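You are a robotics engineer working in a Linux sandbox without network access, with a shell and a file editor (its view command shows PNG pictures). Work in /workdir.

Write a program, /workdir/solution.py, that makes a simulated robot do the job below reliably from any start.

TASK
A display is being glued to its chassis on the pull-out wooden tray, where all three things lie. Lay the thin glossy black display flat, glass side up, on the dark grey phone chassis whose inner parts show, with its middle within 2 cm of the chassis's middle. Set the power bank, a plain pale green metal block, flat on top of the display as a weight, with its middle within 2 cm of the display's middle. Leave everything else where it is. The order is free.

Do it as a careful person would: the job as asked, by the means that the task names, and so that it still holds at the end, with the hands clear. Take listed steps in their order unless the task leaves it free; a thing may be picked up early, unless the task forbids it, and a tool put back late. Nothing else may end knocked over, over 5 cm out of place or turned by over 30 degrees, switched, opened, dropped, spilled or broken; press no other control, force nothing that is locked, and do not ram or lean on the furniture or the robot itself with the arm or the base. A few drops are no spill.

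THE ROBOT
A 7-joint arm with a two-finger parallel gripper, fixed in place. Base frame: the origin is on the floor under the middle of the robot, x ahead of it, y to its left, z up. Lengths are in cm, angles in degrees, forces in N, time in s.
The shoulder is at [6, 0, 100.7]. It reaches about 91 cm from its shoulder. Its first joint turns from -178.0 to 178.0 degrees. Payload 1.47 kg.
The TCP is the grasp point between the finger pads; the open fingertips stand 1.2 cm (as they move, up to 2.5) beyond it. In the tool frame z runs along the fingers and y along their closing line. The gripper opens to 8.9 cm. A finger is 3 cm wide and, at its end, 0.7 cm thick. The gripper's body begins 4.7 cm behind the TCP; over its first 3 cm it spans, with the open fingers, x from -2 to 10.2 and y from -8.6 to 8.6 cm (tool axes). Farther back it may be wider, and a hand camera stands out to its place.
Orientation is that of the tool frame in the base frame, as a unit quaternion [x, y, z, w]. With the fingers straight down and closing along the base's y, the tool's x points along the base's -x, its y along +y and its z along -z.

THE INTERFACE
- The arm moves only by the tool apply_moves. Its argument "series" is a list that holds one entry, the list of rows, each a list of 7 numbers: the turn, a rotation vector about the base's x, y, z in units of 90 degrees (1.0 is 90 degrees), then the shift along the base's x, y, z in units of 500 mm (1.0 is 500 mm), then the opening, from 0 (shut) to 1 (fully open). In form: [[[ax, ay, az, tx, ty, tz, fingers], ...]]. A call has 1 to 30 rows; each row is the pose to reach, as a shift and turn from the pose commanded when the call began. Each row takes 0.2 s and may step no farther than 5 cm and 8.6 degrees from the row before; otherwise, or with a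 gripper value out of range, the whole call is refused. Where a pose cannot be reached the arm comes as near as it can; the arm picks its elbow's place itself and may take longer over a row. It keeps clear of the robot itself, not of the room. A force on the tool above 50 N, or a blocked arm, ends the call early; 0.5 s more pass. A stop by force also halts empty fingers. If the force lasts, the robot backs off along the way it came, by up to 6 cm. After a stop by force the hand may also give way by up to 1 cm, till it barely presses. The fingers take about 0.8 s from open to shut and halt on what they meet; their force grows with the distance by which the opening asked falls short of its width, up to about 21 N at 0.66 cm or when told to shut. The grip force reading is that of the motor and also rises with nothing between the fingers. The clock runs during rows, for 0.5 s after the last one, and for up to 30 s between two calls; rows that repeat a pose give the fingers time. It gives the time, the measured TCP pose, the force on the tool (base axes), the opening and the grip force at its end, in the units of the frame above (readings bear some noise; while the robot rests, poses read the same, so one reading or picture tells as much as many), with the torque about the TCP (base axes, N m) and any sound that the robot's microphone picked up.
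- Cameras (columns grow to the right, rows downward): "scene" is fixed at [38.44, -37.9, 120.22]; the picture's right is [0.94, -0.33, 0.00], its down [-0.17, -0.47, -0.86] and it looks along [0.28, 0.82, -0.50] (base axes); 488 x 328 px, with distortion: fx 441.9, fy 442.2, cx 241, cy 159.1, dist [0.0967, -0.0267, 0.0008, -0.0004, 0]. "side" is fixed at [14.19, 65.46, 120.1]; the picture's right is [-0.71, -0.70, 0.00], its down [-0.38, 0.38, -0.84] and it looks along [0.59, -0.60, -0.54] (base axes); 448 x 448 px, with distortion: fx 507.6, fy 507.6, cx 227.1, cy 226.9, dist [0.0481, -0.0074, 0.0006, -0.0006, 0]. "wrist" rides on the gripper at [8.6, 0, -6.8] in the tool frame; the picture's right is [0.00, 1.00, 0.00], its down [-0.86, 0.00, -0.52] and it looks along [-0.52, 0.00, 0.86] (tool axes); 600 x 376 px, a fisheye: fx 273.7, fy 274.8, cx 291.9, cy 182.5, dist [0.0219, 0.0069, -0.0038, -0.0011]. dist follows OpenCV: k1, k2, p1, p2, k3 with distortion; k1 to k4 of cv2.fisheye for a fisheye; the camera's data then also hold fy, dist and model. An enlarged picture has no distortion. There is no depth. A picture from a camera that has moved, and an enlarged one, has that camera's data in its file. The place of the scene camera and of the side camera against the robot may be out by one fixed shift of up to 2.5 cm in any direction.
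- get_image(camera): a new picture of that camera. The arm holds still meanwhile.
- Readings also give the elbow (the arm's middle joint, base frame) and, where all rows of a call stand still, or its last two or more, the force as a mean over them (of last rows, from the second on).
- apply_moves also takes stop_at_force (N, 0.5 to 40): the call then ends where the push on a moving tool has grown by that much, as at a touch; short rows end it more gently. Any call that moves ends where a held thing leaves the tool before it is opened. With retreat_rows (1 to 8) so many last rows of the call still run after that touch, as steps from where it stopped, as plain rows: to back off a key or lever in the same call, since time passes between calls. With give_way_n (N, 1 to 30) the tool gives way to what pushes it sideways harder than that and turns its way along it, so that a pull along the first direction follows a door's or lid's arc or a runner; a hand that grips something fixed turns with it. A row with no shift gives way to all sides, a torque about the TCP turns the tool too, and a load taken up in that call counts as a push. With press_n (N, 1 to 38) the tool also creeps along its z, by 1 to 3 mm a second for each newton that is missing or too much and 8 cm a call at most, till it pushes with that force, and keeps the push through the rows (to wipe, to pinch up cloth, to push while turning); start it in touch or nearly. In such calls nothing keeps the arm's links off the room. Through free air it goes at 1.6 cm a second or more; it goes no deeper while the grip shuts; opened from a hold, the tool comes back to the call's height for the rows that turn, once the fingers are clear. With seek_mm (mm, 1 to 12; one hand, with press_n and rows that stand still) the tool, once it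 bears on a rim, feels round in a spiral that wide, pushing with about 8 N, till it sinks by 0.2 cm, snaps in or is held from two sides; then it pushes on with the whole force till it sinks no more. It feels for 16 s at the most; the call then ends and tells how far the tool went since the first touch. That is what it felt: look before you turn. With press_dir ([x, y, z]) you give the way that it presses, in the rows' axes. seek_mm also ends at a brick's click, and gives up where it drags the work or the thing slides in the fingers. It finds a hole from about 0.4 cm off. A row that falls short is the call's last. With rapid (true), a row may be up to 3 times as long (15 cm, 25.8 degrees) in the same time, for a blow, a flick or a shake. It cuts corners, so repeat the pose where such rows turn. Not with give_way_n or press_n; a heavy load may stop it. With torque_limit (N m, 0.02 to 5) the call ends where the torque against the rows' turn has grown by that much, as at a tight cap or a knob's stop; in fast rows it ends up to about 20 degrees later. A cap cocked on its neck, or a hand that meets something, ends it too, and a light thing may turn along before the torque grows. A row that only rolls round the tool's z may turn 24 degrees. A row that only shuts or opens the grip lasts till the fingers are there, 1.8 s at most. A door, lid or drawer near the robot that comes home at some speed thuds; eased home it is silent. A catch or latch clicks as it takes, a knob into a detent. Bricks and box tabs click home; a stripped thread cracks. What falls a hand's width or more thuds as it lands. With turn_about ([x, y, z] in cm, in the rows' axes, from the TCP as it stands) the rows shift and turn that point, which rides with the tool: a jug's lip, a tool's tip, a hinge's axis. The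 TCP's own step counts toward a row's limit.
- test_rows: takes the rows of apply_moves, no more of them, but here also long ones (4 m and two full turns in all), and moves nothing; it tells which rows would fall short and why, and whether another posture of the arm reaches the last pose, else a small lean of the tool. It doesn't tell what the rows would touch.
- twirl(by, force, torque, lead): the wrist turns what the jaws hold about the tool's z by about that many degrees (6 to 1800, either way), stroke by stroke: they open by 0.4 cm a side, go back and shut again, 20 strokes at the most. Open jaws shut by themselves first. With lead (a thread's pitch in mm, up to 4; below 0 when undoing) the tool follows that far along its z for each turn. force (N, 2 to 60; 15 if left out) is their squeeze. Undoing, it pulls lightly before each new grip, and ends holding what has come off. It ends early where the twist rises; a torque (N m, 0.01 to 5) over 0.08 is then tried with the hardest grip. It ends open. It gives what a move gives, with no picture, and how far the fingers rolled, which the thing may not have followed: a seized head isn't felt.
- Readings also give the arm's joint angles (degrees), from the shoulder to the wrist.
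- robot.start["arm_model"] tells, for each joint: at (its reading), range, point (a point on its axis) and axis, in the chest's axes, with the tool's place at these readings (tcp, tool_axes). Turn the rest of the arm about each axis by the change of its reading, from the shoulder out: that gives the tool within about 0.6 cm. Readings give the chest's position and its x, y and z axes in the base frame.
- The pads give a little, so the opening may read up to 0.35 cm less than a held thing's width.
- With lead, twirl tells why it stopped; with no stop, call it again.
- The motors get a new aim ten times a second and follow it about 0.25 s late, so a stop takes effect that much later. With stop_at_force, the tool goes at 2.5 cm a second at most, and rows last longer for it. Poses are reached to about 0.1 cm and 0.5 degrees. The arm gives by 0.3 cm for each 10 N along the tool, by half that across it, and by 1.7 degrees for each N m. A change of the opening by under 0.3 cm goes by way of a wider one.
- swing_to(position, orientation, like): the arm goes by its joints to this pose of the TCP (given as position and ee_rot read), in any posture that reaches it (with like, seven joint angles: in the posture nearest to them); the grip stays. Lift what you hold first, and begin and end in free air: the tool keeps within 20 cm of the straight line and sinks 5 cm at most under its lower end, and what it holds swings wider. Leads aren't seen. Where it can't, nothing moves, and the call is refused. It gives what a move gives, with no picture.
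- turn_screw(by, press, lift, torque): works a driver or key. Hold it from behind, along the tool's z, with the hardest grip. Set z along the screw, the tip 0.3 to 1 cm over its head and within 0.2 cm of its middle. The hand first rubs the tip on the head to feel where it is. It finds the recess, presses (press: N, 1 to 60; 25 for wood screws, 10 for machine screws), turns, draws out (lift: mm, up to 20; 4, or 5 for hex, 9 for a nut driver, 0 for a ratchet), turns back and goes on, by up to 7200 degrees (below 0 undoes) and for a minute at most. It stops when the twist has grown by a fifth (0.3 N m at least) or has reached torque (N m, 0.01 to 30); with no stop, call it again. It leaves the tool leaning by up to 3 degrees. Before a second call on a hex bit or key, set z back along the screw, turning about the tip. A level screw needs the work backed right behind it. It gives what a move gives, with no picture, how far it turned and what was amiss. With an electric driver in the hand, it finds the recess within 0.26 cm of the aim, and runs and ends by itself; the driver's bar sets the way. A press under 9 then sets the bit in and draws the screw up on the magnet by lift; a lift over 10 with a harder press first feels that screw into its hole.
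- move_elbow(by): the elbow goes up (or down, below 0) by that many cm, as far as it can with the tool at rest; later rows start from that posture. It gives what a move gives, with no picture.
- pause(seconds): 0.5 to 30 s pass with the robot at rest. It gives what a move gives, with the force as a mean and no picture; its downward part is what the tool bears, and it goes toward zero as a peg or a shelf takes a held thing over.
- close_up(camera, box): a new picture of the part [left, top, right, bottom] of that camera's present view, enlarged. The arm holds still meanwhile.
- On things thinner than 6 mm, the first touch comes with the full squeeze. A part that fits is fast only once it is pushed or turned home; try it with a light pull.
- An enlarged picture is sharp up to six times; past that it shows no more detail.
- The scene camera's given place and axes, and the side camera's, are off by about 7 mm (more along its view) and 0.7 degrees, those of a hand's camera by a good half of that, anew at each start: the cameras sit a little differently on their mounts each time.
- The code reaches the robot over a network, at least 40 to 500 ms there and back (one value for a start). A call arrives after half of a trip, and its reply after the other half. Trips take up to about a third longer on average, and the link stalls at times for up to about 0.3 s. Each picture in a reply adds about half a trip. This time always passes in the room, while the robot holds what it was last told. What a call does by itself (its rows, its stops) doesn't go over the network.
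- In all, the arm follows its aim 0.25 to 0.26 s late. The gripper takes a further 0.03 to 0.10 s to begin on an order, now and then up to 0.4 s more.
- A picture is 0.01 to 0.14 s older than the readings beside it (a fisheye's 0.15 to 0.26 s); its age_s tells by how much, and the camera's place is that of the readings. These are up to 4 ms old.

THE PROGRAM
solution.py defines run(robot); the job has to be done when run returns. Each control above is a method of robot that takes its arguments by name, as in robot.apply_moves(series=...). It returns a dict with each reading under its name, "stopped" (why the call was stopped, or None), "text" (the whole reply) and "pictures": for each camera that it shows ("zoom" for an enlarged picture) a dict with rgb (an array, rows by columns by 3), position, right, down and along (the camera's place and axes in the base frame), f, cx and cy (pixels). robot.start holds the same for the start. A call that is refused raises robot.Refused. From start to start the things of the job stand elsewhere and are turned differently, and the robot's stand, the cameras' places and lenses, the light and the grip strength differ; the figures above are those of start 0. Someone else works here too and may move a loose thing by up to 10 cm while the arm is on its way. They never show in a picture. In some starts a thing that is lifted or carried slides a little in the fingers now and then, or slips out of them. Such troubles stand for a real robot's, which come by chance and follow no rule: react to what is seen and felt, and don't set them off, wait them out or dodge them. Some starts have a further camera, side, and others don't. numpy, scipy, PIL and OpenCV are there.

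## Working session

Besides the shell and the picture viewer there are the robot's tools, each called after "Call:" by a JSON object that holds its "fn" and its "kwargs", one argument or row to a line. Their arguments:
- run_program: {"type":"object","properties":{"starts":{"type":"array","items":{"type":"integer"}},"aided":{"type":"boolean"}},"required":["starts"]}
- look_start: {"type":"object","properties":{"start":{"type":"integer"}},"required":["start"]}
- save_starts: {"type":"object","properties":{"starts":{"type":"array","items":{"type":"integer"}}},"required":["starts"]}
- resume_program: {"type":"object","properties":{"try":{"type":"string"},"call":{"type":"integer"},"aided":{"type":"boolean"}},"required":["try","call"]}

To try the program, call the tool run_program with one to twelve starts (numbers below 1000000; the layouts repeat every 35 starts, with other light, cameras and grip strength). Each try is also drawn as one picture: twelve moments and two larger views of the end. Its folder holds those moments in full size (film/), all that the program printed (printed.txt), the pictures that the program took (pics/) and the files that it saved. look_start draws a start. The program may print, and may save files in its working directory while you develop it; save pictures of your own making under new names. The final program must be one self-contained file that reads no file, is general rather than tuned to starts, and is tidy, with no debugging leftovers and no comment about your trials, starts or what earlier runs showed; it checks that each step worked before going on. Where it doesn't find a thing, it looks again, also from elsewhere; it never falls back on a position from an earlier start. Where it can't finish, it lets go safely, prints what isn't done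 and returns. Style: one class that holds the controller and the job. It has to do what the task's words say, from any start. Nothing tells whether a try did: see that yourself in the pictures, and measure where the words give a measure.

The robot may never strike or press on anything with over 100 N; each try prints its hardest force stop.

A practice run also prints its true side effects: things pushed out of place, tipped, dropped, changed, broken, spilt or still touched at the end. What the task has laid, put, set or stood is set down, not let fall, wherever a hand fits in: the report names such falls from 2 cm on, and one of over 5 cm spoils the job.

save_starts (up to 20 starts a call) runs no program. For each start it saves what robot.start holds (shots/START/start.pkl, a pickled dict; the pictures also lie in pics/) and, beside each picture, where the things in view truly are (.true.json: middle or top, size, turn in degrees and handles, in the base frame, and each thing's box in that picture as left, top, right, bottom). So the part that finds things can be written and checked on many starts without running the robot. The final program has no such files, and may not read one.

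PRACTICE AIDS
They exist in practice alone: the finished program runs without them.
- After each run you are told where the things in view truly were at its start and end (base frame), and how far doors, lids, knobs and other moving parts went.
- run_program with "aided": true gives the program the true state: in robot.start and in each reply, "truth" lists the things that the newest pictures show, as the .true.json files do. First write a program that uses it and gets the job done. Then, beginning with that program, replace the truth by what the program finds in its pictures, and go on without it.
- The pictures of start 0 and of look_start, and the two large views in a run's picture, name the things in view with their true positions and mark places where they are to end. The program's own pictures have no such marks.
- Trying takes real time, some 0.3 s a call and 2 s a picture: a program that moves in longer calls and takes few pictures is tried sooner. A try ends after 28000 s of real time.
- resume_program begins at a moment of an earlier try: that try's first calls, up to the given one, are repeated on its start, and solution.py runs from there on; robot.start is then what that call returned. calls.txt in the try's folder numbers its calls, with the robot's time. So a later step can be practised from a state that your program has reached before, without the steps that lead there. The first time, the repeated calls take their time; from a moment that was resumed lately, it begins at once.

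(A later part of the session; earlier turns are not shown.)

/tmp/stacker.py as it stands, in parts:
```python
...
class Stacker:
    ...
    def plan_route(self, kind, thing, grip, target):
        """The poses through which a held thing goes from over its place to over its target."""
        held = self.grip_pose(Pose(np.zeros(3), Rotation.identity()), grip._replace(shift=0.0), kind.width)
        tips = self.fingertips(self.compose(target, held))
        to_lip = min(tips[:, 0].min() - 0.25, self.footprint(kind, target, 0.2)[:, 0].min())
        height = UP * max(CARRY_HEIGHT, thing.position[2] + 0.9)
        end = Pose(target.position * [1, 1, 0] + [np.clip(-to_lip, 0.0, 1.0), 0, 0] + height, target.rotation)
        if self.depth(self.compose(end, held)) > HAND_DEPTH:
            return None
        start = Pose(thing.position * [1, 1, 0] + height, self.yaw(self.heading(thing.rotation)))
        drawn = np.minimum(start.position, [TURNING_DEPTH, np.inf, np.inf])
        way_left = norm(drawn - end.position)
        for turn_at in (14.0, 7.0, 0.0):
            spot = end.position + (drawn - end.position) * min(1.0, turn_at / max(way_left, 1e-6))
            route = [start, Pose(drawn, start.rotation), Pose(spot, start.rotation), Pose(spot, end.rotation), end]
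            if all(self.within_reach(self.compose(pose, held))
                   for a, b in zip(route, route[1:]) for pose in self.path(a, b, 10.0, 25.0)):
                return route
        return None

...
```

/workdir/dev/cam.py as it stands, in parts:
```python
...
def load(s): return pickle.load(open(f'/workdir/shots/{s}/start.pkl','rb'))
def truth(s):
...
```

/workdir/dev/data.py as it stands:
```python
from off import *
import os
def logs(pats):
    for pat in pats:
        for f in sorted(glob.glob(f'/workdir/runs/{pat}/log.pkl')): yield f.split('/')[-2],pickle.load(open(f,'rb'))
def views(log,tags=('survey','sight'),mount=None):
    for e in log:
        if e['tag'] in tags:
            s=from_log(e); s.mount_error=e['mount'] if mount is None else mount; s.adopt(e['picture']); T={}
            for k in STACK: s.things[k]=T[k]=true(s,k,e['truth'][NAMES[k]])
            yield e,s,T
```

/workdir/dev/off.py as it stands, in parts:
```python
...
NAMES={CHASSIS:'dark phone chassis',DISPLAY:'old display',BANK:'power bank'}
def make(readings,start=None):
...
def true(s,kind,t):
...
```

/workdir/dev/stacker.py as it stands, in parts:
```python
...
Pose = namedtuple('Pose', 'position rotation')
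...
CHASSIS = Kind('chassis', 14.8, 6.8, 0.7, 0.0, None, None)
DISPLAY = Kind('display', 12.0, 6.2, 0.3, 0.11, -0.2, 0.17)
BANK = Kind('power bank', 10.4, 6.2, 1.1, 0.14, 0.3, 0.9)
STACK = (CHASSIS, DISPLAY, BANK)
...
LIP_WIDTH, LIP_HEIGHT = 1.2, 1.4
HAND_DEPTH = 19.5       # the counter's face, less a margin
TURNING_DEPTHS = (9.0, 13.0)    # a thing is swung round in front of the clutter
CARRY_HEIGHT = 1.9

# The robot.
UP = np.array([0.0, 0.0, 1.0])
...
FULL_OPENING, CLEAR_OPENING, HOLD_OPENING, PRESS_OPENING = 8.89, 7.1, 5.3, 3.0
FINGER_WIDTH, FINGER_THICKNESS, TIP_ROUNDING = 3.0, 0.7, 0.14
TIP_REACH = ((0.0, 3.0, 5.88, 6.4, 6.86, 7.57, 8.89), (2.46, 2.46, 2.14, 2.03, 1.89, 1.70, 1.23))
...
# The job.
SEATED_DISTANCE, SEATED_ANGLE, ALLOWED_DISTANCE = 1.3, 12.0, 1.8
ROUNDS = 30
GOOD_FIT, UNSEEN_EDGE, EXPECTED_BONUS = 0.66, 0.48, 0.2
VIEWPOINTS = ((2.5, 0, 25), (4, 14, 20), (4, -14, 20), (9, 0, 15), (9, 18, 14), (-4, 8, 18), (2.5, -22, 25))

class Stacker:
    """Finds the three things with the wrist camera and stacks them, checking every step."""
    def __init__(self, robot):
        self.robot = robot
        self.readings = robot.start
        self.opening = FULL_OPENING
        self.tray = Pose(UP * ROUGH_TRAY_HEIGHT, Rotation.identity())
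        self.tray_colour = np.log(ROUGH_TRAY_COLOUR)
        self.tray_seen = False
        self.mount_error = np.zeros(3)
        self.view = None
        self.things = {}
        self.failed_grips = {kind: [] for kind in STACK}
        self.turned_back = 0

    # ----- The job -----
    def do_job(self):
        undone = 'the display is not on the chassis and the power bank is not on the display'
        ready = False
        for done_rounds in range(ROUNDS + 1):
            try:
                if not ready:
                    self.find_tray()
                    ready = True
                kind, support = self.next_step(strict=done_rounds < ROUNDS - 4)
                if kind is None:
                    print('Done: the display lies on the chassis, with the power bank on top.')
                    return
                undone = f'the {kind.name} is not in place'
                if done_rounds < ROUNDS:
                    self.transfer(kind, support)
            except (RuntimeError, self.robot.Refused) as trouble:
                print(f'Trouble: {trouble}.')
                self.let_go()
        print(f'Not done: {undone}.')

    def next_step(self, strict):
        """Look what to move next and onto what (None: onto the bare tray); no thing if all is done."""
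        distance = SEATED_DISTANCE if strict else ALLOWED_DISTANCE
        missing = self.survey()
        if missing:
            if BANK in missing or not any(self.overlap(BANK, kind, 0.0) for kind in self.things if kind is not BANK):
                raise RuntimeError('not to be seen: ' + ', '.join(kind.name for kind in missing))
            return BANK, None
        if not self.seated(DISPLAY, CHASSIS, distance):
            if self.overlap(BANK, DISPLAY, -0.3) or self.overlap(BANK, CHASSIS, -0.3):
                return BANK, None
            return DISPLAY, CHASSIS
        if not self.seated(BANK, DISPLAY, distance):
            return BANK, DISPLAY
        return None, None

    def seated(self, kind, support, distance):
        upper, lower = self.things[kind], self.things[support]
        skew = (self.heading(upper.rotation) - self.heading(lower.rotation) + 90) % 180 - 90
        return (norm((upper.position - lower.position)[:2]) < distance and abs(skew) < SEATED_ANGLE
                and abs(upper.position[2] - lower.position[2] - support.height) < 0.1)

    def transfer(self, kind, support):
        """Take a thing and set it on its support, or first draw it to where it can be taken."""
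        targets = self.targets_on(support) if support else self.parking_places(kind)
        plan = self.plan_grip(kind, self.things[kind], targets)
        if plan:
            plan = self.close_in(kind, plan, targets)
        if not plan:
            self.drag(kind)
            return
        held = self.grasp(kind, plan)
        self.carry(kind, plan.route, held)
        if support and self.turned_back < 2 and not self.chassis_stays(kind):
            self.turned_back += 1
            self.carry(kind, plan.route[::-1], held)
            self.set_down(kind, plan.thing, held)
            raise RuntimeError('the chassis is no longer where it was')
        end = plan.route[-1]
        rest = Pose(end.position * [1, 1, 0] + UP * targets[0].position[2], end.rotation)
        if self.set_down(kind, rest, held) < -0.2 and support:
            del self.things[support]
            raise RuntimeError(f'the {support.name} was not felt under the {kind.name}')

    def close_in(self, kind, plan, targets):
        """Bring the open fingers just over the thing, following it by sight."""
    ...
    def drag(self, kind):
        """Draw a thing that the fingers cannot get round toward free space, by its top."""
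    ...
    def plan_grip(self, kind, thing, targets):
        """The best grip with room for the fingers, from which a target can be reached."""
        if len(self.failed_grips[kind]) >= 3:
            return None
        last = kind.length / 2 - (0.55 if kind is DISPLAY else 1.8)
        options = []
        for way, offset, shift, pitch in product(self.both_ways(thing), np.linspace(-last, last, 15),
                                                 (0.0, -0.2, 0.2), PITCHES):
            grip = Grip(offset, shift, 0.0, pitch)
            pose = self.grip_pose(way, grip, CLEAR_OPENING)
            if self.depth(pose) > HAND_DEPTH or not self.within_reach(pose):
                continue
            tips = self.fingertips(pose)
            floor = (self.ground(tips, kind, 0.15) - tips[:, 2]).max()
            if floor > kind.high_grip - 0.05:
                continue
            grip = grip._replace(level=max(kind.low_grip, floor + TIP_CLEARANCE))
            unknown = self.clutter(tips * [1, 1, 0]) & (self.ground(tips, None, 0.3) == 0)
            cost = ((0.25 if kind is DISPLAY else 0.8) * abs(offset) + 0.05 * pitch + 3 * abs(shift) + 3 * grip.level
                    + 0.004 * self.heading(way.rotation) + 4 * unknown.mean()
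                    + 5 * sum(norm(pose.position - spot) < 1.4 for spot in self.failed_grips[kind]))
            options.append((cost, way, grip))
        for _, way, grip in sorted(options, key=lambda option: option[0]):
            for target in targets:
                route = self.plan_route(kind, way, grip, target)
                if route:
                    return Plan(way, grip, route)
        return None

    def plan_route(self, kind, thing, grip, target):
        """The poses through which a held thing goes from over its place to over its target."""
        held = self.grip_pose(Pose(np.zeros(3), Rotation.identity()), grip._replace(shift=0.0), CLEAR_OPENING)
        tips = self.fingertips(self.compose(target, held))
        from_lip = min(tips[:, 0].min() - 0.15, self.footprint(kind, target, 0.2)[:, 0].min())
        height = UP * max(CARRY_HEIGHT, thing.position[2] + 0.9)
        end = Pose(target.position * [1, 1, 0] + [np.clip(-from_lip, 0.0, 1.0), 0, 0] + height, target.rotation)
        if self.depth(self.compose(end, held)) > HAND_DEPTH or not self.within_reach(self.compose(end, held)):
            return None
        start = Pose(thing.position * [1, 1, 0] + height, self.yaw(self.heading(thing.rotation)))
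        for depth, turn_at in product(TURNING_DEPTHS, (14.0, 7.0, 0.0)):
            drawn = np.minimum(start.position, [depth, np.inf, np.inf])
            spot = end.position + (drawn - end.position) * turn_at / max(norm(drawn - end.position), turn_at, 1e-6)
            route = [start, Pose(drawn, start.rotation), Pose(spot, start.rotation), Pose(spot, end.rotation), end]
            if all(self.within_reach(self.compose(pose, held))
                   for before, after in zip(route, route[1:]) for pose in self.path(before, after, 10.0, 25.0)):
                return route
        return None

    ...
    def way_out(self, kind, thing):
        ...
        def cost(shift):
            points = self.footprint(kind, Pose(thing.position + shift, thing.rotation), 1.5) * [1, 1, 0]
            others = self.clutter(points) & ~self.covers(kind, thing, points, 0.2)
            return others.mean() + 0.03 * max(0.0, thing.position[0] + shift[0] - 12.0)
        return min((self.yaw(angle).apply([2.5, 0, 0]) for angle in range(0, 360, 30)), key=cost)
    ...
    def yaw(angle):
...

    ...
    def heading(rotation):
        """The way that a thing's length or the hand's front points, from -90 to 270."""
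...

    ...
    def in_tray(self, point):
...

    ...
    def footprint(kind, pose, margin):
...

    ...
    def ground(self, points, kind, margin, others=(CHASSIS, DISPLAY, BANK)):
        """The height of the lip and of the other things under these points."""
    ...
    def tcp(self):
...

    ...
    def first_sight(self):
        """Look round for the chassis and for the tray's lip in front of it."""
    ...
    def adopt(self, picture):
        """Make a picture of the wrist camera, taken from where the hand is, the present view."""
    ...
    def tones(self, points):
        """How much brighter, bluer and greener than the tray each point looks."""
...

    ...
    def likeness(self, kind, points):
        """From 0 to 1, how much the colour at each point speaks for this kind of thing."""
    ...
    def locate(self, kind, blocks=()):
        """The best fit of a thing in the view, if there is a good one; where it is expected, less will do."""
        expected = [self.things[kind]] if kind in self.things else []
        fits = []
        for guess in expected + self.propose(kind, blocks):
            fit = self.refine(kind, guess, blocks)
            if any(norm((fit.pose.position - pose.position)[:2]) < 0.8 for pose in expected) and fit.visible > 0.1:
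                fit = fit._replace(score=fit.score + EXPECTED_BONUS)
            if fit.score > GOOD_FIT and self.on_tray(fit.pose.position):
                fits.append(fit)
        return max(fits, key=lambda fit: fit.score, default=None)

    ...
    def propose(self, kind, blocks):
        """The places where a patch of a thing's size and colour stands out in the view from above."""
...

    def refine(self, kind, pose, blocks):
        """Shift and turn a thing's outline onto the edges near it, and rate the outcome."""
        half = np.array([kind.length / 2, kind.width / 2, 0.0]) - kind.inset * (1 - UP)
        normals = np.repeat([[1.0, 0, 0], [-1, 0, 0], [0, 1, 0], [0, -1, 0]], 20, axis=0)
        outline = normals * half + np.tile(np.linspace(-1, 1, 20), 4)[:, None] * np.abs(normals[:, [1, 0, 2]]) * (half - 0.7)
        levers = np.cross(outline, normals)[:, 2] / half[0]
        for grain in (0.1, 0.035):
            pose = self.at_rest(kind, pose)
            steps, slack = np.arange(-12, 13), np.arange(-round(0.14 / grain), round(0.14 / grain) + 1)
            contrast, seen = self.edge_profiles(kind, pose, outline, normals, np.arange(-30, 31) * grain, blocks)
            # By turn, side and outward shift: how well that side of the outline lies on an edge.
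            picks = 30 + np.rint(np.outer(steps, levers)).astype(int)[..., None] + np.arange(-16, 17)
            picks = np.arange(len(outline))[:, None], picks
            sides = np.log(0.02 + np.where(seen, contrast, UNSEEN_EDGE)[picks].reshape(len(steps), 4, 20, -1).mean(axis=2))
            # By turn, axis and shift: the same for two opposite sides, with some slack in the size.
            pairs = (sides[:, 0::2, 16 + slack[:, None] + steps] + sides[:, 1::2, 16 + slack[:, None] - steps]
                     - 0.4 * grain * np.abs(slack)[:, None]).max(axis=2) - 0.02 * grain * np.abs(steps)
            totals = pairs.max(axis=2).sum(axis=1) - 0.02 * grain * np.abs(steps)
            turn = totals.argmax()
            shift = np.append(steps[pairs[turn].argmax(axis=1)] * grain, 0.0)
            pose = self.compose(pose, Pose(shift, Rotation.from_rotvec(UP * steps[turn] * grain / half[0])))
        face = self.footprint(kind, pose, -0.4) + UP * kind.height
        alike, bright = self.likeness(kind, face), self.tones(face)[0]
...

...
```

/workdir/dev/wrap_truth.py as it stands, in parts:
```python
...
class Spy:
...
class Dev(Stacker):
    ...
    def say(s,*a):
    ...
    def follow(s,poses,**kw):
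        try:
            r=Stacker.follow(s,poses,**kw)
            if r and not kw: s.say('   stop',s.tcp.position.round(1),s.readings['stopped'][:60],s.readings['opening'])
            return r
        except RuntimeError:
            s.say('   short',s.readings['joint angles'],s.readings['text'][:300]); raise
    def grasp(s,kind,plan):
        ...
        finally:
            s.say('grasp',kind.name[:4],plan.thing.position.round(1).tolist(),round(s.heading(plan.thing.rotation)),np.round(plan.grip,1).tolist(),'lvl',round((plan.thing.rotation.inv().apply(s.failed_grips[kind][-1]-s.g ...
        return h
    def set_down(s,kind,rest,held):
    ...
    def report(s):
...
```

```bash
cd /workdir/dev && python - <<'E'
s=open('stacker.py').read()
def rep(a,b):
    global s
    assert s.count(a)==1,(s.count(a),a)
    s=s.replace(a,b)
# (a) accepted logic
rep("SEATED_DISTANCE, SEATED_ANGLE, ALLOWED_DISTANCE = 1.3, 12.0, 1.8\n","""SEATED_DISTANCE, SEATED_ANGLE = 1.5, 12.0
STRAY_DISTANCE = 0.9    # a thing that lands by chance is left only if it is this near
""")
rep("        self.turned_back = 0\n","        self.in_place = set()\n        self.turned_back = 0\n")
rep("self.next_step(strict=done_rounds < ROUNDS - 4)","self.next_step()")
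rep("def next_step(self, strict):","def next_step(self):")
rep("        distance = SEATED_DISTANCE if strict else ALLOWED_DISTANCE\n","")
rep("""        if not self.seated(DISPLAY, CHASSIS, distance):
""","""        self.in_place = {kind for support, kind in zip(STACK, STACK[1:]) if self.seated(kind, support)}
        if DISPLAY not in self.in_place:
""")
rep("""        if not self.seated(BANK, DISPLAY, distance):
""","""        if BANK not in self.in_place:
""")
rep("""    def seated(self, kind, support, distance):
        upper, lower = self.things[kind], self.things[support]
""","""    def seated(self, kind, support):
        upper, lower = self.things[kind], self.things[support]
        distance = SEATED_DISTANCE if kind in self.in_place else STRAY_DISTANCE
""")
rep("""            raise RuntimeError(f'the {support.name} was not felt under the {kind.name}')
""","""            raise RuntimeError(f'the {support.name} was not felt under the {kind.name}')
        self.in_place.add(kind)
""")
# (b) clearance
rep("CARRY_HEIGHT = 1.9\n","CARRY_HEIGHT, HEADROOM = 1.9, 1.5     # over the tray, and over what a thing is taken from or set on\n")
rep("""        height = UP * max(CARRY_HEIGHT, thing.position[2] + 0.9)
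        end = Pose(target.position * [1, 1, 0] + [np.clip(-from_lip, 0.0, 1.0), 0, 0] + height, target.rotation)
""","""        start, end = (Pose(np.array([x, y, max(CARRY_HEIGHT, z + HEADROOM)]), self.yaw(self.heading(rotation)))
                      for (x, y, z), rotation in (thing, target))
        end.position[0] += np.clip(-from_lip, 0.0, 1.0)
""")
rep("        start = Pose(thing.position * [1, 1, 0] + height, self.yaw(self.heading(thing.rotation)))\n","")
rep("""            route = [start, Pose(drawn, start.rotation), Pose(spot, start.rotation), Pose(spot, end.rotation), end]
""","""            route = [start, Pose(drawn, start.rotation), Pose(np.append(spot[:2], drawn[2]), start.rotation),
                     Pose(np.append(spot[:2], max(drawn[2], end.position[2])), end.rotation), end]
""")
# (c) lip
rep("FINGER_WIDTH, FINGER_THICKNESS, TIP_ROUNDING = 3.0, 0.7, 0.14","FINGER_WIDTH, FINGER_THICKNESS, FINGER_TAPER, TIP_ROUNDING = 3.0, 0.7, 0.33, 0.14")
rep("""            floor = (self.ground(tips, kind, 0.15) - tips[:, 2]).max()
""","""            by_lip = LIP_HEIGHT - np.maximum(tips[:, 0], 0.0) / FINGER_TAPER
            floor = (np.maximum(self.ground(tips, kind, 0.15), by_lip) - tips[:, 2]).max()
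""")
rep("tips[:, 0].min() - 0.15,","tips[:, 0].min() - 0.25,")
# (d) fine-only candidate
rep("""        fits = []
        for guess in expected + self.propose(kind, blocks):
            fit = self.refine(kind, guess, blocks)
""","""        candidates = [self.refine(kind, pose, blocks, GRAINS[-1:]) for pose in expected]
        candidates += [self.refine(kind, guess, blocks) for guess in expected + self.propose(kind, blocks)]
        fits = []
        for fit in candidates:
""")
rep("def refine(self, kind, pose, blocks):","def refine(self, kind, pose, blocks, grains=GRAINS):")
rep("for grain in (0.1, 0.035):","for grain in grains:")
rep("VIEWPOINTS = (","GRAINS = (0.1, 0.035)   # steps of the coarse and of the fine search for an outline\nVIEWPOINTS = (")
open('stacker.py','w').write(s)
w=open('wrap_truth.py').read()
w=w.replace("""s.say('   short',s.readings['joint angles'],s.readings['text'][:300]); raise""","""s.say('   short',s.readings['joint angles'],'at',s.tcp.position.round(1),'aim',poses[-1].position.round(1),'askew',np.degrees((s.tcp.rotation*poses[-1].rotation.inv()).as_rotvec()).round(1),s.readings['text'].split('elbow')[-1][:300]); raise""")
w=w.replace("""'op',s.readings['opening'])
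        return h""","""'op',s.readings['opening'],'F',s.readings['finger_force'])
        return h
    def let_go(s):
        s.say('   op',s.readings['opening'],'z',s.tcp.position[2].round(1),s.readings['stopped'] and s.readings['stopped'][:50]); Stacker.let_go(s)""")
w=w.replace("""            if r and not kw: s.say('   stop',s.tcp.position.round(1),s.readings['stopped'][:60],s.readings['opening'])
""","")
open('wrap_truth.py','w').write(w)
E
cat stacker.py wrap_truth.py > ../solution.py; python t_view.py v.png 012_start42:122 011_start7:221 011_start17:140 012_start35:135 | grep -E "start|display"
```

```text
012_start42:122 survey 122.4
   display (np.float64(0.9), np.float64(0.75), array([-0.  ,  0.08,  0.32]))
011_start7:221 survey 221.4
   display (np.float64(0.95), np.float64(0.75), array([-0.12,  0.86,  0.18]))
011_start17:140 survey 139.9
   display (np.float64(0.83), np.float64(0.75), array([ 0.17,  0.68, -0.82]))
012_start35:135 survey 136.1
   display (np.float64(0.99), np.float64(0.75), array([-0.05, -0.18,  0.23]))
```

Call:
{"fn": "run_program", "kwargs": {
  "starts": [49,36],
  "aided": true
}}

```text
start 49: the program ran to its end; ended at 108 s after 55 calls; force stops 0; side effects: none; picture: runs/013_start49/film.png
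truly, at the start (base frame, cm): old display middle [52.4, 46.7, 67.1], turned -45.0 degrees; dark phone chassis middle [50.2, 27.6, 67.3], turned 45.0 degrees; power bank middle [74.2, 9.0, 67.5], turned -45.0 degrees; stickered sliding door middle [72.1, 28.9, 88.0], slid to 0.0 (shut 27.0, open 0.0); inner sliding door middle [72.9, 30.3, 88.0], slid to 0.0 (shut 36.0, open 0.0); metal bracket middle [59.5, 29.4, 67.1], turned -100.0 degrees; rubber band middle [56.1, 31.9, 67.1]; display backing plate middle [66.6, 29.1, 67.0], turned -15.0 degrees; camera module middle [75.0, 23.5, 67.6], turned -15.0 degrees; clear box lid middle [76.6, 25.6, 70.6], turned -76.0 degrees; small parts bag middle [61.0, 34.2, 67.3]; camera module middle [73.8, 26.3, 67.6], turned -45.0 degrees; clear parts box middle [76.6, 25.6, 68.7], turned -76.0 degrees; pull-out tray middle [63.1, 35.9, 66.3], slid to 20.0 (shut 0.0, open 20.0); packing tape roll middle [83.2, 18.9, 69.2], turned -55.0 degrees; new display middle [59.8, 40.6, 67.1], turned -52.0 degrees
truly, at the end (base frame, cm): old display middle [49.8, 27.8, 67.8], turned 44.0 degrees; dark phone chassis middle [50.2, 27.6, 67.3], turned 45.0 degrees; power bank middle [49.8, 28.1, 68.5], turned 45.0 degrees; stickered sliding door middle [72.1, 28.9, 88.0], slid to 0.0 (shut 27.0, open 0.0); inner sliding door middle [72.9, 30.3, 88.0], slid to 0.0 (shut 36.0, open 0.0); rubber band middle [56.1, 31.9, 67.1]; metal bracket middle [59.5, 29.4, 67.1], turned -100.0 degrees; flex connector middle [58.6, 48.6, 78.1], turned 35.0 degrees; small parts bag middle [61.0, 34.2, 67.3]; display backing plate middle [66.6, 29.1, 67.0], turned -15.0 degrees; new display middle [59.8, 40.6, 67.1], turned -52.0 degrees; pull-out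 tray middle [63.1, 35.9, 66.3], slid to 20.0 (shut 0.0, open 20.0); yellow cleaning cloth middle [62.3, 42.6, 67.9]; red opening pick middle [60.2, 53.8, 78.0], turned -8.0 degrees; camera module middle [73.8, 26.3, 67.6], turned -45.0 degrees; clear box lid middle [76.6, 25.6, 70.6], turned -76.0 degrees
truly, parts that move: stickered sliding door slides from 270 (shut) to 0 (open) mm: 0 at the start, 0 to 0 on the way, 0 at the end; inner sliding door slides from 360 (shut) to 0 (open) mm: 0 at the start, 0 to 0 on the way, 0 at the end; pull-out tray slides from 0 (shut) to 200 (open) mm: 200 at the start, 200 to 200 on the way, 200 at the end; switch board rocker turns from -9 (shut) to 9 (open) degrees: -9 at the start, -9 to -9 on the way, -9 at the end
41s grasp disp [20.1, 12.3, 0.0] 0 [-5.4, 0.0, 0.2, 12.0] lvl 0.03 op 6.2 F 18.2
88s grasp powe [5.9, -21.8, 0.0] -3 [0.0, 0.0, 0.3, 0.0] lvl 0.02 op 6.21 F 18.5
Done: the display lies on the chassis, with the power bank on top.
108s RESULT d-c [-0.4  0.2  0.5] b-d [0.  0.3 0.7] tilt [0, 0] level 66.99 cpu 19

start 36: the program ran to its end; ended at 97 s after 50 calls; force stops 0; side effects: none; picture: runs/013_start36/film.png
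truly, at the start (base frame, cm): old display middle [42.6, 43.7, 67.1], turned -45.0 degrees; dark phone chassis middle [46.7, 31.1, 67.3], turned 45.0 degrees; power bank middle [63.7, 14.4, 67.5], turned -45.0 degrees; stickered sliding door middle [68.6, 32.4, 88.0], slid to 0.0 (shut 27.0, open 0.0); camera module middle [71.5, 27.1, 67.6], turned -15.0 degrees; metal bracket middle [56.0, 32.9, 67.1], turned -100.0 degrees; packing tape roll middle [79.7, 22.4, 69.2], turned -55.0 degrees; clear box lid middle [73.1, 29.1, 70.6], turned -76.0 degrees; display backing plate middle [63.0, 32.6, 67.0], turned -15.0 degrees; clear parts box middle [73.1, 29.1, 68.7], turned -76.0 degrees; rubber band middle [52.6, 35.4, 67.1]
truly, at the end (base frame, cm): old display middle [46.6, 31.0, 67.8], turned 45.0 degrees; dark phone chassis middle [46.7, 31.1, 67.3], turned 45.0 degrees; power bank middle [46.4, 31.3, 68.5], turned 45.0 degrees; stickered sliding door middle [68.6, 32.4, 88.0], slid to 0.0 (shut 27.0, open 0.0); inner sliding door middle [69.3, 33.8, 88.0], slid to 0.0 (shut 36.0, open 0.0); rubber band middle [52.6, 35.4, 67.1]; metal bracket middle [56.0, 32.9, 67.1], turned -100.0 degrees; small parts bag middle [57.4, 37.6, 67.3]; flex connector middle [55.1, 52.1, 78.1], turned 34.0 degrees; display backing plate middle [63.0, 32.6, 67.0], turned -15.0 degrees; new display middle [56.3, 44.1, 67.1], turned -52.0 degrees; pull-out tray middle [59.6, 39.4, 66.3], slid to 20.0 (shut 0.0, open 20.0); yellow cleaning cloth middle [58.7, 46.1, 67.9]; red opening pick middle [56.7, 57.3, 78.0], turned -8.0 degrees; clear box lid middle [73.1, 29.1, 70.6], turned -76.0 degrees; camera module middle [71.5, 27.1, 67.6], turned -15.0 degrees
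truly, parts that move: stickered sliding door slides from 270 (shut) to 0 (open) mm: 0 at the start, 0 to 0 on the way, 0 at the end; pull-out tray slides from 0 (shut) to 200 (open) mm: 200 at the start, 200 to 200 on the way, 200 at the end; inner sliding door slides from 360 (shut) to 0 (open) mm: 0 at the start, 0 to 0 on the way, 0 at the end; switch board rocker turns from -9 (shut) to 9 (open) degrees: -9 at the start, -9 to -9 on the way, -9 at the end
41s grasp disp [11.3, 12.8, 0.0] 0 [0.0, 0.0, 0.2, 0.0] lvl 0.03 op 6.21 F 17.6
78s grasp powe [5.3, -23.0, 0.0] 0 [0.0, 0.0, 0.3, 0.0] lvl 0.06 op 6.21 F 18.0
94s    set power bank 0.56
Done: the display lies on the chassis, with the power bank on top.
97s RESULT d-c [-0.1 -0.1  0.5] b-d [-0.2  0.3  0.7] tilt [0, 0] level 66.97 cpu 17
```

Call:
{"fn": "save_starts", "kwargs": {
  "starts": [70,71,72,73,74,75,76,77,78,79,80,81,82,83,84,85,86,87,88,89]
}}

```text
shots/70: start.pkl, pics/000_scene.true.json, pics/000_wrist.true.json, pics/000_side.true.json
shots/71: start.pkl, pics/000_scene.true.json, pics/000_wrist.true.json, pics/000_side.true.json
shots/72: start.pkl, pics/000_scene.true.json, pics/000_wrist.true.json, pics/000_side.true.json
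shots/73: start.pkl, pics/000_scene.true.json, pics/000_wrist.true.json, pics/000_side.true.json
shots/74: start.pkl, pics/000_scene.true.json, pics/000_wrist.true.json, pics/000_side.true.json
shots/75: start.pkl, pics/000_scene.true.json, pics/000_wrist.true.json, pics/000_side.true.json
shots/76: start.pkl, pics/000_scene.true.json, pics/000_wrist.true.json, pics/000_side.true.json
shots/77: start.pkl, pics/000_scene.true.json, pics/000_wrist.true.json, pics/000_side.true.json
shots/78: start.pkl, pics/000_scene.true.json, pics/000_wrist.true.json, pics/000_side.true.json
shots/79: start.pkl, pics/000_scene.true.json, pics/000_wrist.true.json, pics/000_side.true.json
shots/80: start.pkl, pics/000_scene.true.json, pics/000_wrist.true.json, pics/000_side.true.json
shots/81: start.pkl, pics/000_scene.true.json, pics/000_wrist.true.json, pics/000_side.true.json
shots/82: start.pkl, pics/000_scene.true.json, pics/000_wrist.true.json, pics/000_side.true.json
shots/83: start.pkl, pics/000_scene.true.json, pics/000_wrist.true.json, pics/000_side.true.json
shots/84: start.pkl, pics/000_scene.true.json, pics/000_wrist.true.json, pics/000_side.true.json
shots/85: start.pkl, pics/000_scene.true.json, pics/000_wrist.true.json, pics/000_side.true.json
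shots/86: start.pkl, pics/000_scene.true.json, pics/000_wrist.true.json, pics/000_side.true.json
shots/87: start.pkl, pics/000_scene.true.json, pics/000_wrist.true.json, pics/000_side.true.json
shots/88: start.pkl, pics/000_scene.true.json, pics/000_wrist.true.json, pics/000_side.true.json
shots/89: start.pkl, pics/000_scene.true.json, pics/000_wrist.true.json, pics/000_side.true.json
```

Call:
{"fn": "save_starts", "kwargs": {
  "starts": [105,106,107,108,109,110,111,112,113,114,115,116,117,118,119,120,121,122,123,124]
}}

```text
shots/105: start.pkl, pics/000_scene.true.json, pics/000_wrist.true.json, pics/000_side.true.json
shots/106: start.pkl, pics/000_scene.true.json, pics/000_wrist.true.json, pics/000_side.true.json
shots/107: start.pkl, pics/000_scene.true.json, pics/000_wrist.true.json, pics/000_side.true.json
shots/108: start.pkl, pics/000_scene.true.json, pics/000_wrist.true.json, pics/000_side.true.json
shots/109: start.pkl, pics/000_scene.true.json, pics/000_wrist.true.json, pics/000_side.true.json
shots/110: start.pkl, pics/000_scene.true.json, pics/000_wrist.true.json, pics/000_side.true.json
shots/111: start.pkl, pics/000_scene.true.json, pics/000_wrist.true.json, pics/000_side.true.json
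shots/112: start.pkl, pics/000_scene.true.json, pics/000_wrist.true.json, pics/000_side.true.json
shots/113: start.pkl, pics/000_scene.true.json, pics/000_wrist.true.json, pics/000_side.true.json
shots/114: start.pkl, pics/000_scene.true.json, pics/000_wrist.true.json, pics/000_side.true.json
shots/115: start.pkl, pics/000_scene.true.json, pics/000_wrist.true.json, pics/000_side.true.json
shots/116: start.pkl, pics/000_scene.true.json, pics/000_wrist.true.json, pics/000_side.true.json
shots/117: start.pkl, pics/000_scene.true.json, pics/000_wrist.true.json, pics/000_side.true.json
shots/118: start.pkl, pics/000_scene.true.json, pics/000_wrist.true.json, pics/000_side.true.json
shots/119: start.pkl, pics/000_scene.true.json, pics/000_wrist.true.json, pics/000_side.true.json
shots/120: start.pkl, pics/000_scene.true.json, pics/000_wrist.true.json, pics/000_side.true.json
shots/121: start.pkl, pics/000_scene.true.json, pics/000_wrist.true.json, pics/000_side.true.json
shots/122: start.pkl, pics/000_scene.true.json, pics/000_wrist.true.json, pics/000_side.true.json
shots/123: start.pkl, pics/000_scene.true.json, pics/000_wrist.true.json, pics/000_side.true.json
shots/124: start.pkl, pics/000_scene.true.json, pics/000_wrist.true.json, pics/000_side.true.json
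```

```bash
cd /workdir/dev && cat > t_first.py <<'E'
from off import *
for k in [int(x) for x in sys.argv[1:]] or [*range(70,90),*range(105,125)]:
    st=cam.load(k); th=cam.truth(k); s=make(st); t=time.time()
    fits=[]; o=s.locate
    s.locate=lambda *a: (fits.append(o(*a)),fits[-1])[1]
    s.look=lambda: s.adopt(st['pictures']['wrist'])
    try: s.first_sight(); ok=True
    except AttributeError: ok=False
    c=np.array(th[NAMES[CHASSIS]]['centre']) if NAMES[CHASSIS] in th else np.zeros(3)
    print(k,ok,[float(round(f.score,2)) if f else None for f in fits],round(s.heading(s.tray.rotation),1),s.in_tray(c).round(1)[:2],np.round(st['position']),end=' | ' if k%2 else '\n')
E
python t_first.py
```

```text
70 True [0.88] 43.9 [5.2 0.1] [ 50. -20.  93.]
71 True [0.87] 43.7 [5.  0.7] [39. -4. 86.] | 72 True [0.87] 44.9 [ 5.2 -0.5] [39. 22. 86.]
73 True [0.82] 45.3 [ 5.5 -0.3] [33. 29. 94.] | 74 True [0.85] 45.2 [4.9 0.2] [40. 24. 90.]
75 True [0.93] 44.8 [ 5.2 -0.3] [52. 11. 89.] | 76 True [0.94] 45.1 [ 5.3 -0.3] [26. 35. 91.]
77 True [0.87] 45.0 [ 4.2 -0.4] [24. 42. 90.] | 78 True [0.94] 45.1 [5.7 0. ] [35. 26. 89.]
79 True [0.88] 45.5 [ 5.4 -0.3] [16. 34. 91.] | 80 True [0.9] 45.3 [4.9 0.1] [37. 32. 91.]
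81 False [None] 0.0 [53.7 24.1] [53.  4. 92.] | 82 True [0.91] 44.9 [5.7 0.3] [53. -1. 87.]
83 True [0.7] 45.4 [ 5.  -0.1] [52. 11. 91.] | 84 True [0.87] 44.8 [ 6.2 -0.1] [32. 23. 88.]
85 True [0.93] 45.0 [5.8 0.1] [39. 34. 86.] | 86 True [0.79] 44.3 [ 4.6 -0.9] [53. -5. 93.]
87 True [0.86] 45.2 [ 5.5 -0. ] [42. 26. 96.] | 88 True [0.89] 45.0 [ 5.2 -0.1] [37. 12. 96.]
89 True [0.89] 45.3 [ 5.  -0.2] [49. 21. 92.] | 105 True [0.94] 44.7 [ 6. -0.] [28. 39. 96.] | 106 True [0.86] 45.2 [5.1 0.2] [46. 25. 95.]
107 True [0.9] 44.9 [5.7 0.2] [43. 11. 96.] | 108 True [0.87] 45.1 [5.1 1. ] [32. 39. 92.]
109 True [0.84] 45.6 [5.4 0.7] [53.  5. 95.] | 110 True [0.93] 45.2 [5.7 0.2] [53. -4. 95.]
111 True [0.92] 44.6 [ 6.1 -0.7] [29. 25. 91.] | 112 True [0.85] 44.9 [3.1 1. ] [37. 15. 96.]
113 True [0.9] 44.1 [ 4.9 -0.5] [46. -6. 97.] | 114 True [0.9] 44.6 [ 5.5 -0. ] [53. -0. 88.]
115 True [0.86] 44.9 [5.6 1. ] [53.  5. 94.] | 116 True [0.81] 45.6 [ 5.9 -0.2] [35. 12. 87.]
117 True [0.81] 46.0 [5.2 0.9] [45. -9. 86.] | 118 True [0.88] 45.0 [5.2 0.6] [22. 36. 95.]
119 True [0.88] 45.1 [5.2 0.3] [48. 23. 95.] | 120 True [0.89] 45.1 [4.5 0.1] [57. 29. 86.]
121 True [0.86] 45.7 [4.9 1.4] [12. 43. 93.] | 122 True [0.9] 45.4 [ 5.  -0.5] [46. 27. 96.]
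123 True [0.88] 44.8 [5.6 0.3] [37. 28. 94.] | 124 True [0.76] 45.1 [ 5.4 -0.1] [33. 16. 89.]
```

```bash
cd /workdir/dev && cat > t_false.py <<'E'
from off import *
R=[]
for k in [*range(20),*range(70,90),*range(105,125)]:
    st=cam.load(k); th=cam.truth(k); s=make(st); s.adopt(st['pictures']['wrist'])
    c=np.array(th[NAMES[CHASSIS]]['centre'])
    fits=[s.refine(CHASSIS,g,[]) for g in s.propose(CHASSIS,[])]
    fa=[f for f in fits if norm((f.pose.position-c)[:2])>4]
    if fa: f=max(fa,key=lambda f:f.score); R.append((round(f.score,2),k,s.yaw(-45).apply(f.pose.position-c).round()[:2].tolist()))
print(sorted(R)[::-1][:10])
E
python t_false.py
cat > stage.py <<'E'

class Forced(Dev):
    def __init__(s,r):
        Dev.__init__(s,r)
        for k in (DISPLAY,BANK): s.failed_grips[k]+=[np.zeros(3)]*3
def run(robot):
    d=Forced(Spy(robot))
    try: d.do_job()
    finally: d.report()
E
python - <<'E'
s=open('/workdir/dev/stacker.py').read()
def rep(a,b):
    global s
    assert s.count(a)==1,(s.count(a),a)
    s=s.replace(a,b)
rep("""        if not plan:
            self.drag(kind)
            return
""","""        if not plan:
            too_deep = support is CHASSIS and self.things[CHASSIS].position[0] > CROSSWISE_DEPTH
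            self.drag(CHASSIS if too_deep else kind)
            return
""")
rep("0.03 * max(0.0, thing.position[0] + shift[0] - 12.0)","0.05 * max(0.0, thing.position[0] + shift[0] - CROSSWISE_DEPTH + 2.5)")
rep("TURNING_DEPTHS =","CROSSWISE_DEPTH = 10.5  # farther in, the hand has no room to turn across the tray\nTURNING_DEPTHS =")
open('/workdir/dev/stacker.py','w').write(s)
E
cat stacker.py wrap_truth.py stage.py > ../solution.py
```

```text
[(np.float64(0.63), 85, [25.0, 21.0]), (np.float64(0.63), 4, [44.0, 19.0]), (np.float64(0.58), 110, [4.0, 16.0]), (np.float64(0.57), 19, [15.0, 12.0]), (np.float64(0.57), 15, [12.0, 14.0]), (np.float64(0.55), 2, [25.0, 21.0]), (np.float64(0.54), 8, [26.0, 21.0]), (np.float64(0.53), 1, [8.0, 13.0]), (np.float64(0.48), 16, [4.0, 31.0]), (np.float64(0.47), 71, [3.0, 11.0])]
```

Call:
{"fn": "run_program", "kwargs": {
  "starts": [84,76,81],
  "aided": true
}}

```text
start 84: the program ran to its end; ended at 234 s after 109 calls; force stops 0; side effects: none; picture: runs/016_start84/film.png
truly, at the start (base frame, cm): old display middle [52.5, 46.7, 67.1], turned -45.0 degrees; dark phone chassis middle [50.2, 27.6, 67.3], turned 45.0 degrees; power bank middle [74.2, 9.0, 67.5], turned -45.0 degrees; rubber band middle [56.1, 31.9, 67.1]; metal bracket middle [59.5, 29.4, 67.1], turned -100.0 degrees; small parts bag middle [61.0, 34.2, 67.3]; flex connector middle [58.6, 48.6, 78.1], turned 34.0 degrees; new display middle [59.8, 40.5, 67.1], turned -52.0 degrees; pull-out tray middle [63.1, 35.9, 66.3], slid to 20.0 (shut 0.0, open 20.0); stickered sliding door middle [72.1, 28.9, 88.0], slid to 0.0 (shut 27.0, open 0.0); display backing plate middle [66.6, 29.1, 67.0], turned -15.0 degrees; yellow cleaning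 cloth middle [62.4, 42.6, 67.9]; scrap antenna bezel middle [53.8, 57.8, 78.7], turned -162.0 degrees; red opening pick middle [60.2, 53.8, 78.0], turned -8.0 degrees
truly, at the end (base frame, cm): old display middle [50.2, 27.3, 67.8], turned 45.0 degrees; dark phone chassis middle [50.3, 27.6, 67.3], turned 45.0 degrees; power bank middle [50.2, 27.0, 68.5], turned 45.0 degrees; stickered sliding door middle [72.1, 28.9, 88.0], slid to 0.0 (shut 27.0, open 0.0); inner sliding door middle [72.9, 30.3, 88.0], slid to 0.0 (shut 36.0, open 0.0); rubber band middle [56.1, 31.9, 67.1]; metal bracket middle [59.5, 29.4, 67.1], turned -100.0 degrees; small parts bag middle [61.0, 34.2, 67.3]; flex connector middle [58.6, 48.6, 78.1], turned 34.0 degrees; display backing plate middle [66.6, 29.1, 67.0], turned -15.0 degrees; pull-out tray middle [63.1, 35.9, 66.3], slid to 20.0 (shut 0.0, open 20.0); new display middle [59.8, 40.5, 67.1], turned -52.0 degrees; yellow cleaning cloth middle [62.3, 42.6, 67.9]; camera module middle [73.8, 26.3, 67.6], turned -45.0 degrees; clear box lid middle [76.6, 25.5, 70.6], turned -76.0 degrees; red opening pick middle [60.2, 53.8, 78.0], turned -8.0 degrees
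truly, parts that move: pull-out tray slides from 0 (shut) to 200 (open) mm: 200 at the start, 200 to 200 on the way, 200 at the end; stickered sliding door slides from 270 (shut) to 0 (open) mm: 0 at the start, 0 to 0 on the way, 0 at the end; inner sliding door slides from 360 (shut) to 0 (open) mm: 0 at the start, 0 to 0 on the way, 0 at the end; switch board rocker turns from -9 (shut) to 9 (open) degrees: -9 at the start, -9 to -9 on the way, -9 at the end; grey wicket flap turns from 0 (shut) to 88 (open) degrees: 0 at the start, 0 to 0 on the way, 0 at the end
26s survey 1 chas(-0.2,0.3,0) disp(-0.5,-0.3,0) powe(-0.2,-0.1,0)
26s drag display
63s grasp disp [17.7, 14.9, 0.0] 0 [-3.9, 0.0, 0.2, 0.0] lvl 0.04 op 6.24 F 23.4
Trouble: the display slipped out of the fingers.
64s    op 5.25 z 3.9 None
89s grasp disp [17.6, 15.1, 0.0] -1 [-5.4, 0.0, 0.2, 0.0] lvl 0.04 op 6.19 F 23.8
Trouble: the display slipped out of the fingers.
93s    op 5.23 z 4.1 stopped in row 11: the held thing left the tool; t
127s grasp disp [6.8, 13.7, 0.0] 2 [0.0, 0.0, 0.2, 0.0] lvl 0.07 op 6.19 F 23.6
146s drag power bank
185s grasp powe [7.8, -26.3, 0.0] 0 [0.0, 0.0, 0.3, 0.0] lvl 0.08 op 6.2 F 25.0
Trouble: the power bank slipped out of the fingers.
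190s    op 5.25 z 4.0 stopped in row 12: the held thing left the tool; t
214s grasp powe [7.2, -18.8, 0.0] 2 [0.0, 0.0, 0.3, 0.0] lvl 0.03 op 6.2 F 24.2
Done: the display lies on the chassis, with the power bank on top.
234s RESULT d-c [-0.1 -0.3  0.5] b-d [ 0.  -0.3  0.7] tilt [0, 0] level 66.98 cpu 41

start 76: the program ran to its end; ended at 141 s after 64 calls; force stops 0; side effects: none; picture: runs/016_start76/film.png
truly, at the start (base frame, cm): old display middle [43.1, 53.5, 67.1], turned -45.0 degrees; dark phone chassis middle [53.7, 31.1, 67.3], turned 45.0 degrees; power bank middle [78.6, 11.6, 67.5], turned -45.0 degrees; rubber band middle [59.6, 35.4, 67.1]; flex connector middle [62.2, 52.1, 78.1], turned 34.0 degrees; scrap antenna bezel middle [57.4, 61.3, 78.7], turned -162.0 degrees; switch board rocker middle [39.5, 71.9, 71.5], turned to -9.0 degrees (shut -9.0, open 9.0); metal bracket middle [63.1, 32.9, 67.1], turned -100.0 degrees
truly, at the end (base frame, cm): old display middle [53.7, 31.1, 67.8], turned 45.0 degrees; dark phone chassis middle [53.7, 31.1, 67.3], turned 45.0 degrees; power bank middle [53.7, 31.2, 68.5], turned 45.0 degrees; stickered sliding door middle [75.6, 32.4, 88.0], slid to 0.0 (shut 27.0, open 0.0); inner sliding door middle [76.4, 33.8, 88.0], slid to 0.0 (shut 36.0, open 0.0); rubber band middle [59.6, 35.4, 67.1]; metal bracket middle [63.1, 32.9, 67.1], turned -100.0 degrees; flex connector middle [62.2, 52.1, 78.1], turned 34.0 degrees; small parts bag middle [64.5, 37.7, 67.3]; display backing plate middle [70.1, 32.6, 67.0], turned -15.0 degrees; new display middle [63.3, 44.1, 67.1], turned -52.0 degrees; pull-out tray middle [66.7, 39.4, 66.3], slid to 20.0 (shut 0.0, open 20.0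); yellow cleaning cloth middle [65.8, 46.1, 67.9]; red opening pick middle [63.8, 57.3, 78.0], turned -8.0 degrees; camera module middle [77.4, 29.8, 67.6], turned -45.0 degrees; clear box lid middle [80.1, 29.1, 70.6], turned -76.0 degrees
truly, parts that move: switch board rocker turns from -9 (shut) to 9 (open) degrees: -9 at the start, -9 to -9 on the way, -9 at the end; stickered sliding door slides from 270 (shut) to 0 (open) mm: 0 at the start, 0 to 0 on the way, 0 at the end; inner sliding door slides from 360 (shut) to 0 (open) mm: 0 at the start, 0 to 0 on the way, 0 at the end; pull-out tray slides from 0 (shut) to 200 (open) mm: 200 at the start, 200 to 200 on the way, 200 at the end; grey wicket flap turns from 0 (shut) to 88 (open) degrees: 0 at the start, 0 to 0 on the way, 0 at the end
24s drag display
62s grasp disp [11.3, 24.1, 0.0] 0 [0.0, 0.0, 0.2, 0.0] lvl 0.05 op 6.19 F 23.4
82s drag power bank
120s grasp powe [7.3, -28.5, 0.0] 0 [0.0, 0.0, 0.3, 8.0] lvl 0.04 op 6.2 F 24.8
Done: the display lies on the chassis, with the power bank on top.
141s RESULT d-c [0.  0.  0.5] b-d [0.  0.1 0.7] tilt [0, 0] level 66.98 cpu 23

start 81: the program ran to its end; ended at 652 s after 372 calls; force stops 0; side effects: none; picture: runs/016_start81/film.png
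truly, at the start (base frame, cm): old display middle [46.1, 33.4, 67.1], turned -45.0 degrees; dark phone chassis middle [53.7, 24.1, 67.3], turned 45.0 degrees; power bank middle [76.4, 5.3, 67.5], turned -45.0 degrees; stickered sliding door middle [75.6, 25.4, 88.0], slid to 0.0 (shut 27.0, open 0.0); inner sliding door middle [76.4, 26.8, 88.0], slid to 0.0 (shut 36.0, open 0.0); metal bracket middle [63.1, 25.8, 67.1], turned -100.0 degrees; rubber band middle [59.6, 28.4, 67.1]; display backing plate middle [70.1, 25.6, 67.0], turned -15.0 degrees; small parts bag middle [64.5, 30.6, 67.3]; clear box lid middle [80.1, 22.0, 70.6], turned -76.0 degrees; clear parts box middle [80.1, 22.0, 68.7], turned -76.0 degrees; pull-out tray middle [66.6, 32.4, 66.3], slid to 20.0 (shut 0.0, open 20.0); packing tape roll middle [86.7, 15.4, 69.2], turned -55.0 degrees; new display middle [63.3, 37.0, 67.1], turned -52.0 degrees; flex connector middle [62.2, 45.0, 78.1], turned 35.0 degrees; yellow cleaning cloth middle [65.8, 39.1, 67.9]
truly, at the end (base frame, cm): old display middle [46.1, 33.4, 67.1], turned -45.0 degrees; dark phone chassis middle [53.7, 24.1, 67.3], turned 45.0 degrees; power bank middle [76.4, 5.3, 67.5], turned -45.0 degrees
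truly, parts that move: stickered sliding door slides from 270 (shut) to 0 (open) mm: 0 at the start, 0 to 0 on the way, 0 at the end; inner sliding door slides from 360 (shut) to 0 (open) mm: 0 at the start, 0 to 0 on the way, 0 at the end; pull-out tray slides from 0 (shut) to 200 (open) mm: 200 at the start, 200 to 200 on the way, 200 at the end
en.
67s    op 8.89 z 30.0 None
Trouble: the tray with the chassis is not to be seen.
89s    op 8.89 z 30.0 None
Trouble: the tray with the chassis is not to be seen.
111s    op 8.89 z 29.9 None
Trouble: the tray with the chassis is not to be seen.
134s    op 8.89 z 30.0 None
Trouble: the tray with the chassis is not to be seen.
155s    op 8.89 z 30.0 None
Trouble: the tray with the chassis is not to be seen.
175s    op 8.89 z 30.0 None
Trouble: the tray with the chassis is not to be seen.
195s    op 8.89 z 30.0 None
Trouble: the tray with the chassis is not to be seen.
215s    op 8.89 z 30.0 None
Trouble: the tray with the chassis is not to be seen.
236s    op 8.89 z 30.0 None
Trouble: the tray with the chassis is not to be seen.
257s    op 8.89 z 30.0 None
Trouble: the tray with the chassis is not to be seen.
278s    op 8.89 z 30.0 None
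Trouble: the tray with the chassis is not to be seen.
299s    op 8.89 z 30.0 None
Trouble: the tray with the chassis is not to be seen.
321s    op 8.89 z 30.0 None
Trouble: the tray with the chassis is not to be seen.
343s    op 8.89 z 30.0 None
Trouble: the tray with the chassis is not to be seen.
362s    op 8.89 z 30.0 None
Trouble: the tray with the chassis is not to be seen.
382s    op 8.89 z 30.0 None
Trouble: the tray with the chassis is not to be seen.
400s    op 8.89 z 30.0 None
Trouble: the tray with the chassis is not to be seen.
421s    op 8.89 z 30.0 None
Trouble: the tray with the chassis is not to be seen.
442s    op 8.89 z 30.1 None
Trouble: the tray with the chassis is not to be seen.
464s    op 8.89 z 30.0 None
Trouble: the tray with the chassis is not to be seen.
485s    op 8.89 z 30.0 None
Trouble: the tray with the chassis is not to be seen.
505s    op 8.89 z 30.0 None
Trouble: the tray with the chassis is not to be seen.
526s    op 8.89 z 30.0 None
Trouble: the tray with the chassis is not to be seen.
547s    op 8.89 z 30.0 None
Trouble: the tray with the chassis is not to be seen.
567s    op 8.89 z 30.0 None
Trouble: the tray with the chassis is not to be seen.
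587s    op 8.89 z 30.0 None
Trouble: the tray with the chassis is not to be seen.
608s    op 8.89 z 30.0 None
Trouble: the tray with the chassis is not to be seen.
628s    op 8.89 z 30.0 None
Trouble: the tray with the chassis is not to be seen.
650s    op 8.89 z 30.0 None
Not done: the display is not on the chassis and the power bank is not on the display.
652s RESULT d-c [-7.6  9.3 -0.2] b-d [ 30.3 -28.1   0.4] tilt [0, 0] level 67.0 cpu 126
```

```bash
cd /workdir/dev && python - <<'E'
import pickle,cv2,numpy as np
log=pickle.load(open('../runs/016_start81/log.pkl','rb'))
ims=[e['picture']['rgb'] for e in log[:4]]
cv2.imwrite('v.png',np.vstack([np.hstack(ims[:2]),np.hstack(ims[2:])])[...,::-1])
pickle.dump(log[:6],open('../runs/016_start81/log.pkl','wb'))
from off import *
for e in log[:4]:
    s=make(e['readings']); s.adopt(e['picture']); T=true(s,CHASSIS,e['truth'][NAMES[CHASSIS]])
    f=s.refine(CHASSIS,T,[]); face=s.footprint(CHASSIS,T,-0.4)+UP*.7
    print(round(f.score,2),f.visible,[np.nanmedian(x).round(2) for x in s.tones(face)],[np.nanmedian(x).round(2) for x in s.tones(s.footprint(CHASSIS,T,2)[::15])],np.nanmean(s.likeness(CHASSIS,face)),[round(norm((g.position-T.position)[:2]),1) for g in s.propose(CHASSIS,[])])
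E
```

```text
0.91 1.0 [np.float64(-1.55), np.float64(0.14), np.float64(0.08)] [np.float64(-0.76), np.float64(-0.04), np.float64(-0.02)] 0.9982403756952885 [np.float64(101.2), np.float64(88.0), np.float64(95.0), np.float64(92.4), np.float64(93.7)]
0.87 0.975 [np.float64(-1.51), np.float64(0.12), np.float64(0.07)] [np.float64(-0.69), np.float64(-0.04), np.float64(-0.02)] 1.0 [np.float64(60.5), np.float64(38.5), np.float64(63.7), np.float64(57.4), np.float64(104.9)]
0.85 0.8875 [np.float64(-1.51), np.float64(0.1), np.float64(0.07)] [np.float64(-0.61), np.float64(-0.04), np.float64(-0.02)] 1.0 [np.float64(51.5), np.float64(20.4), np.float64(28.3), np.float64(20.5), np.float64(31.1)]
0.77 0.725 [np.float64(-1.47), np.float64(0.12), np.float64(0.07)] [np.float64(-0.68), np.float64(-0.04), np.float64(-0.02)] 1.0 [np.float64(89.3), np.float64(47.1), np.float64(84.2), np.float64(38.0), np.float64(79.4)]
```

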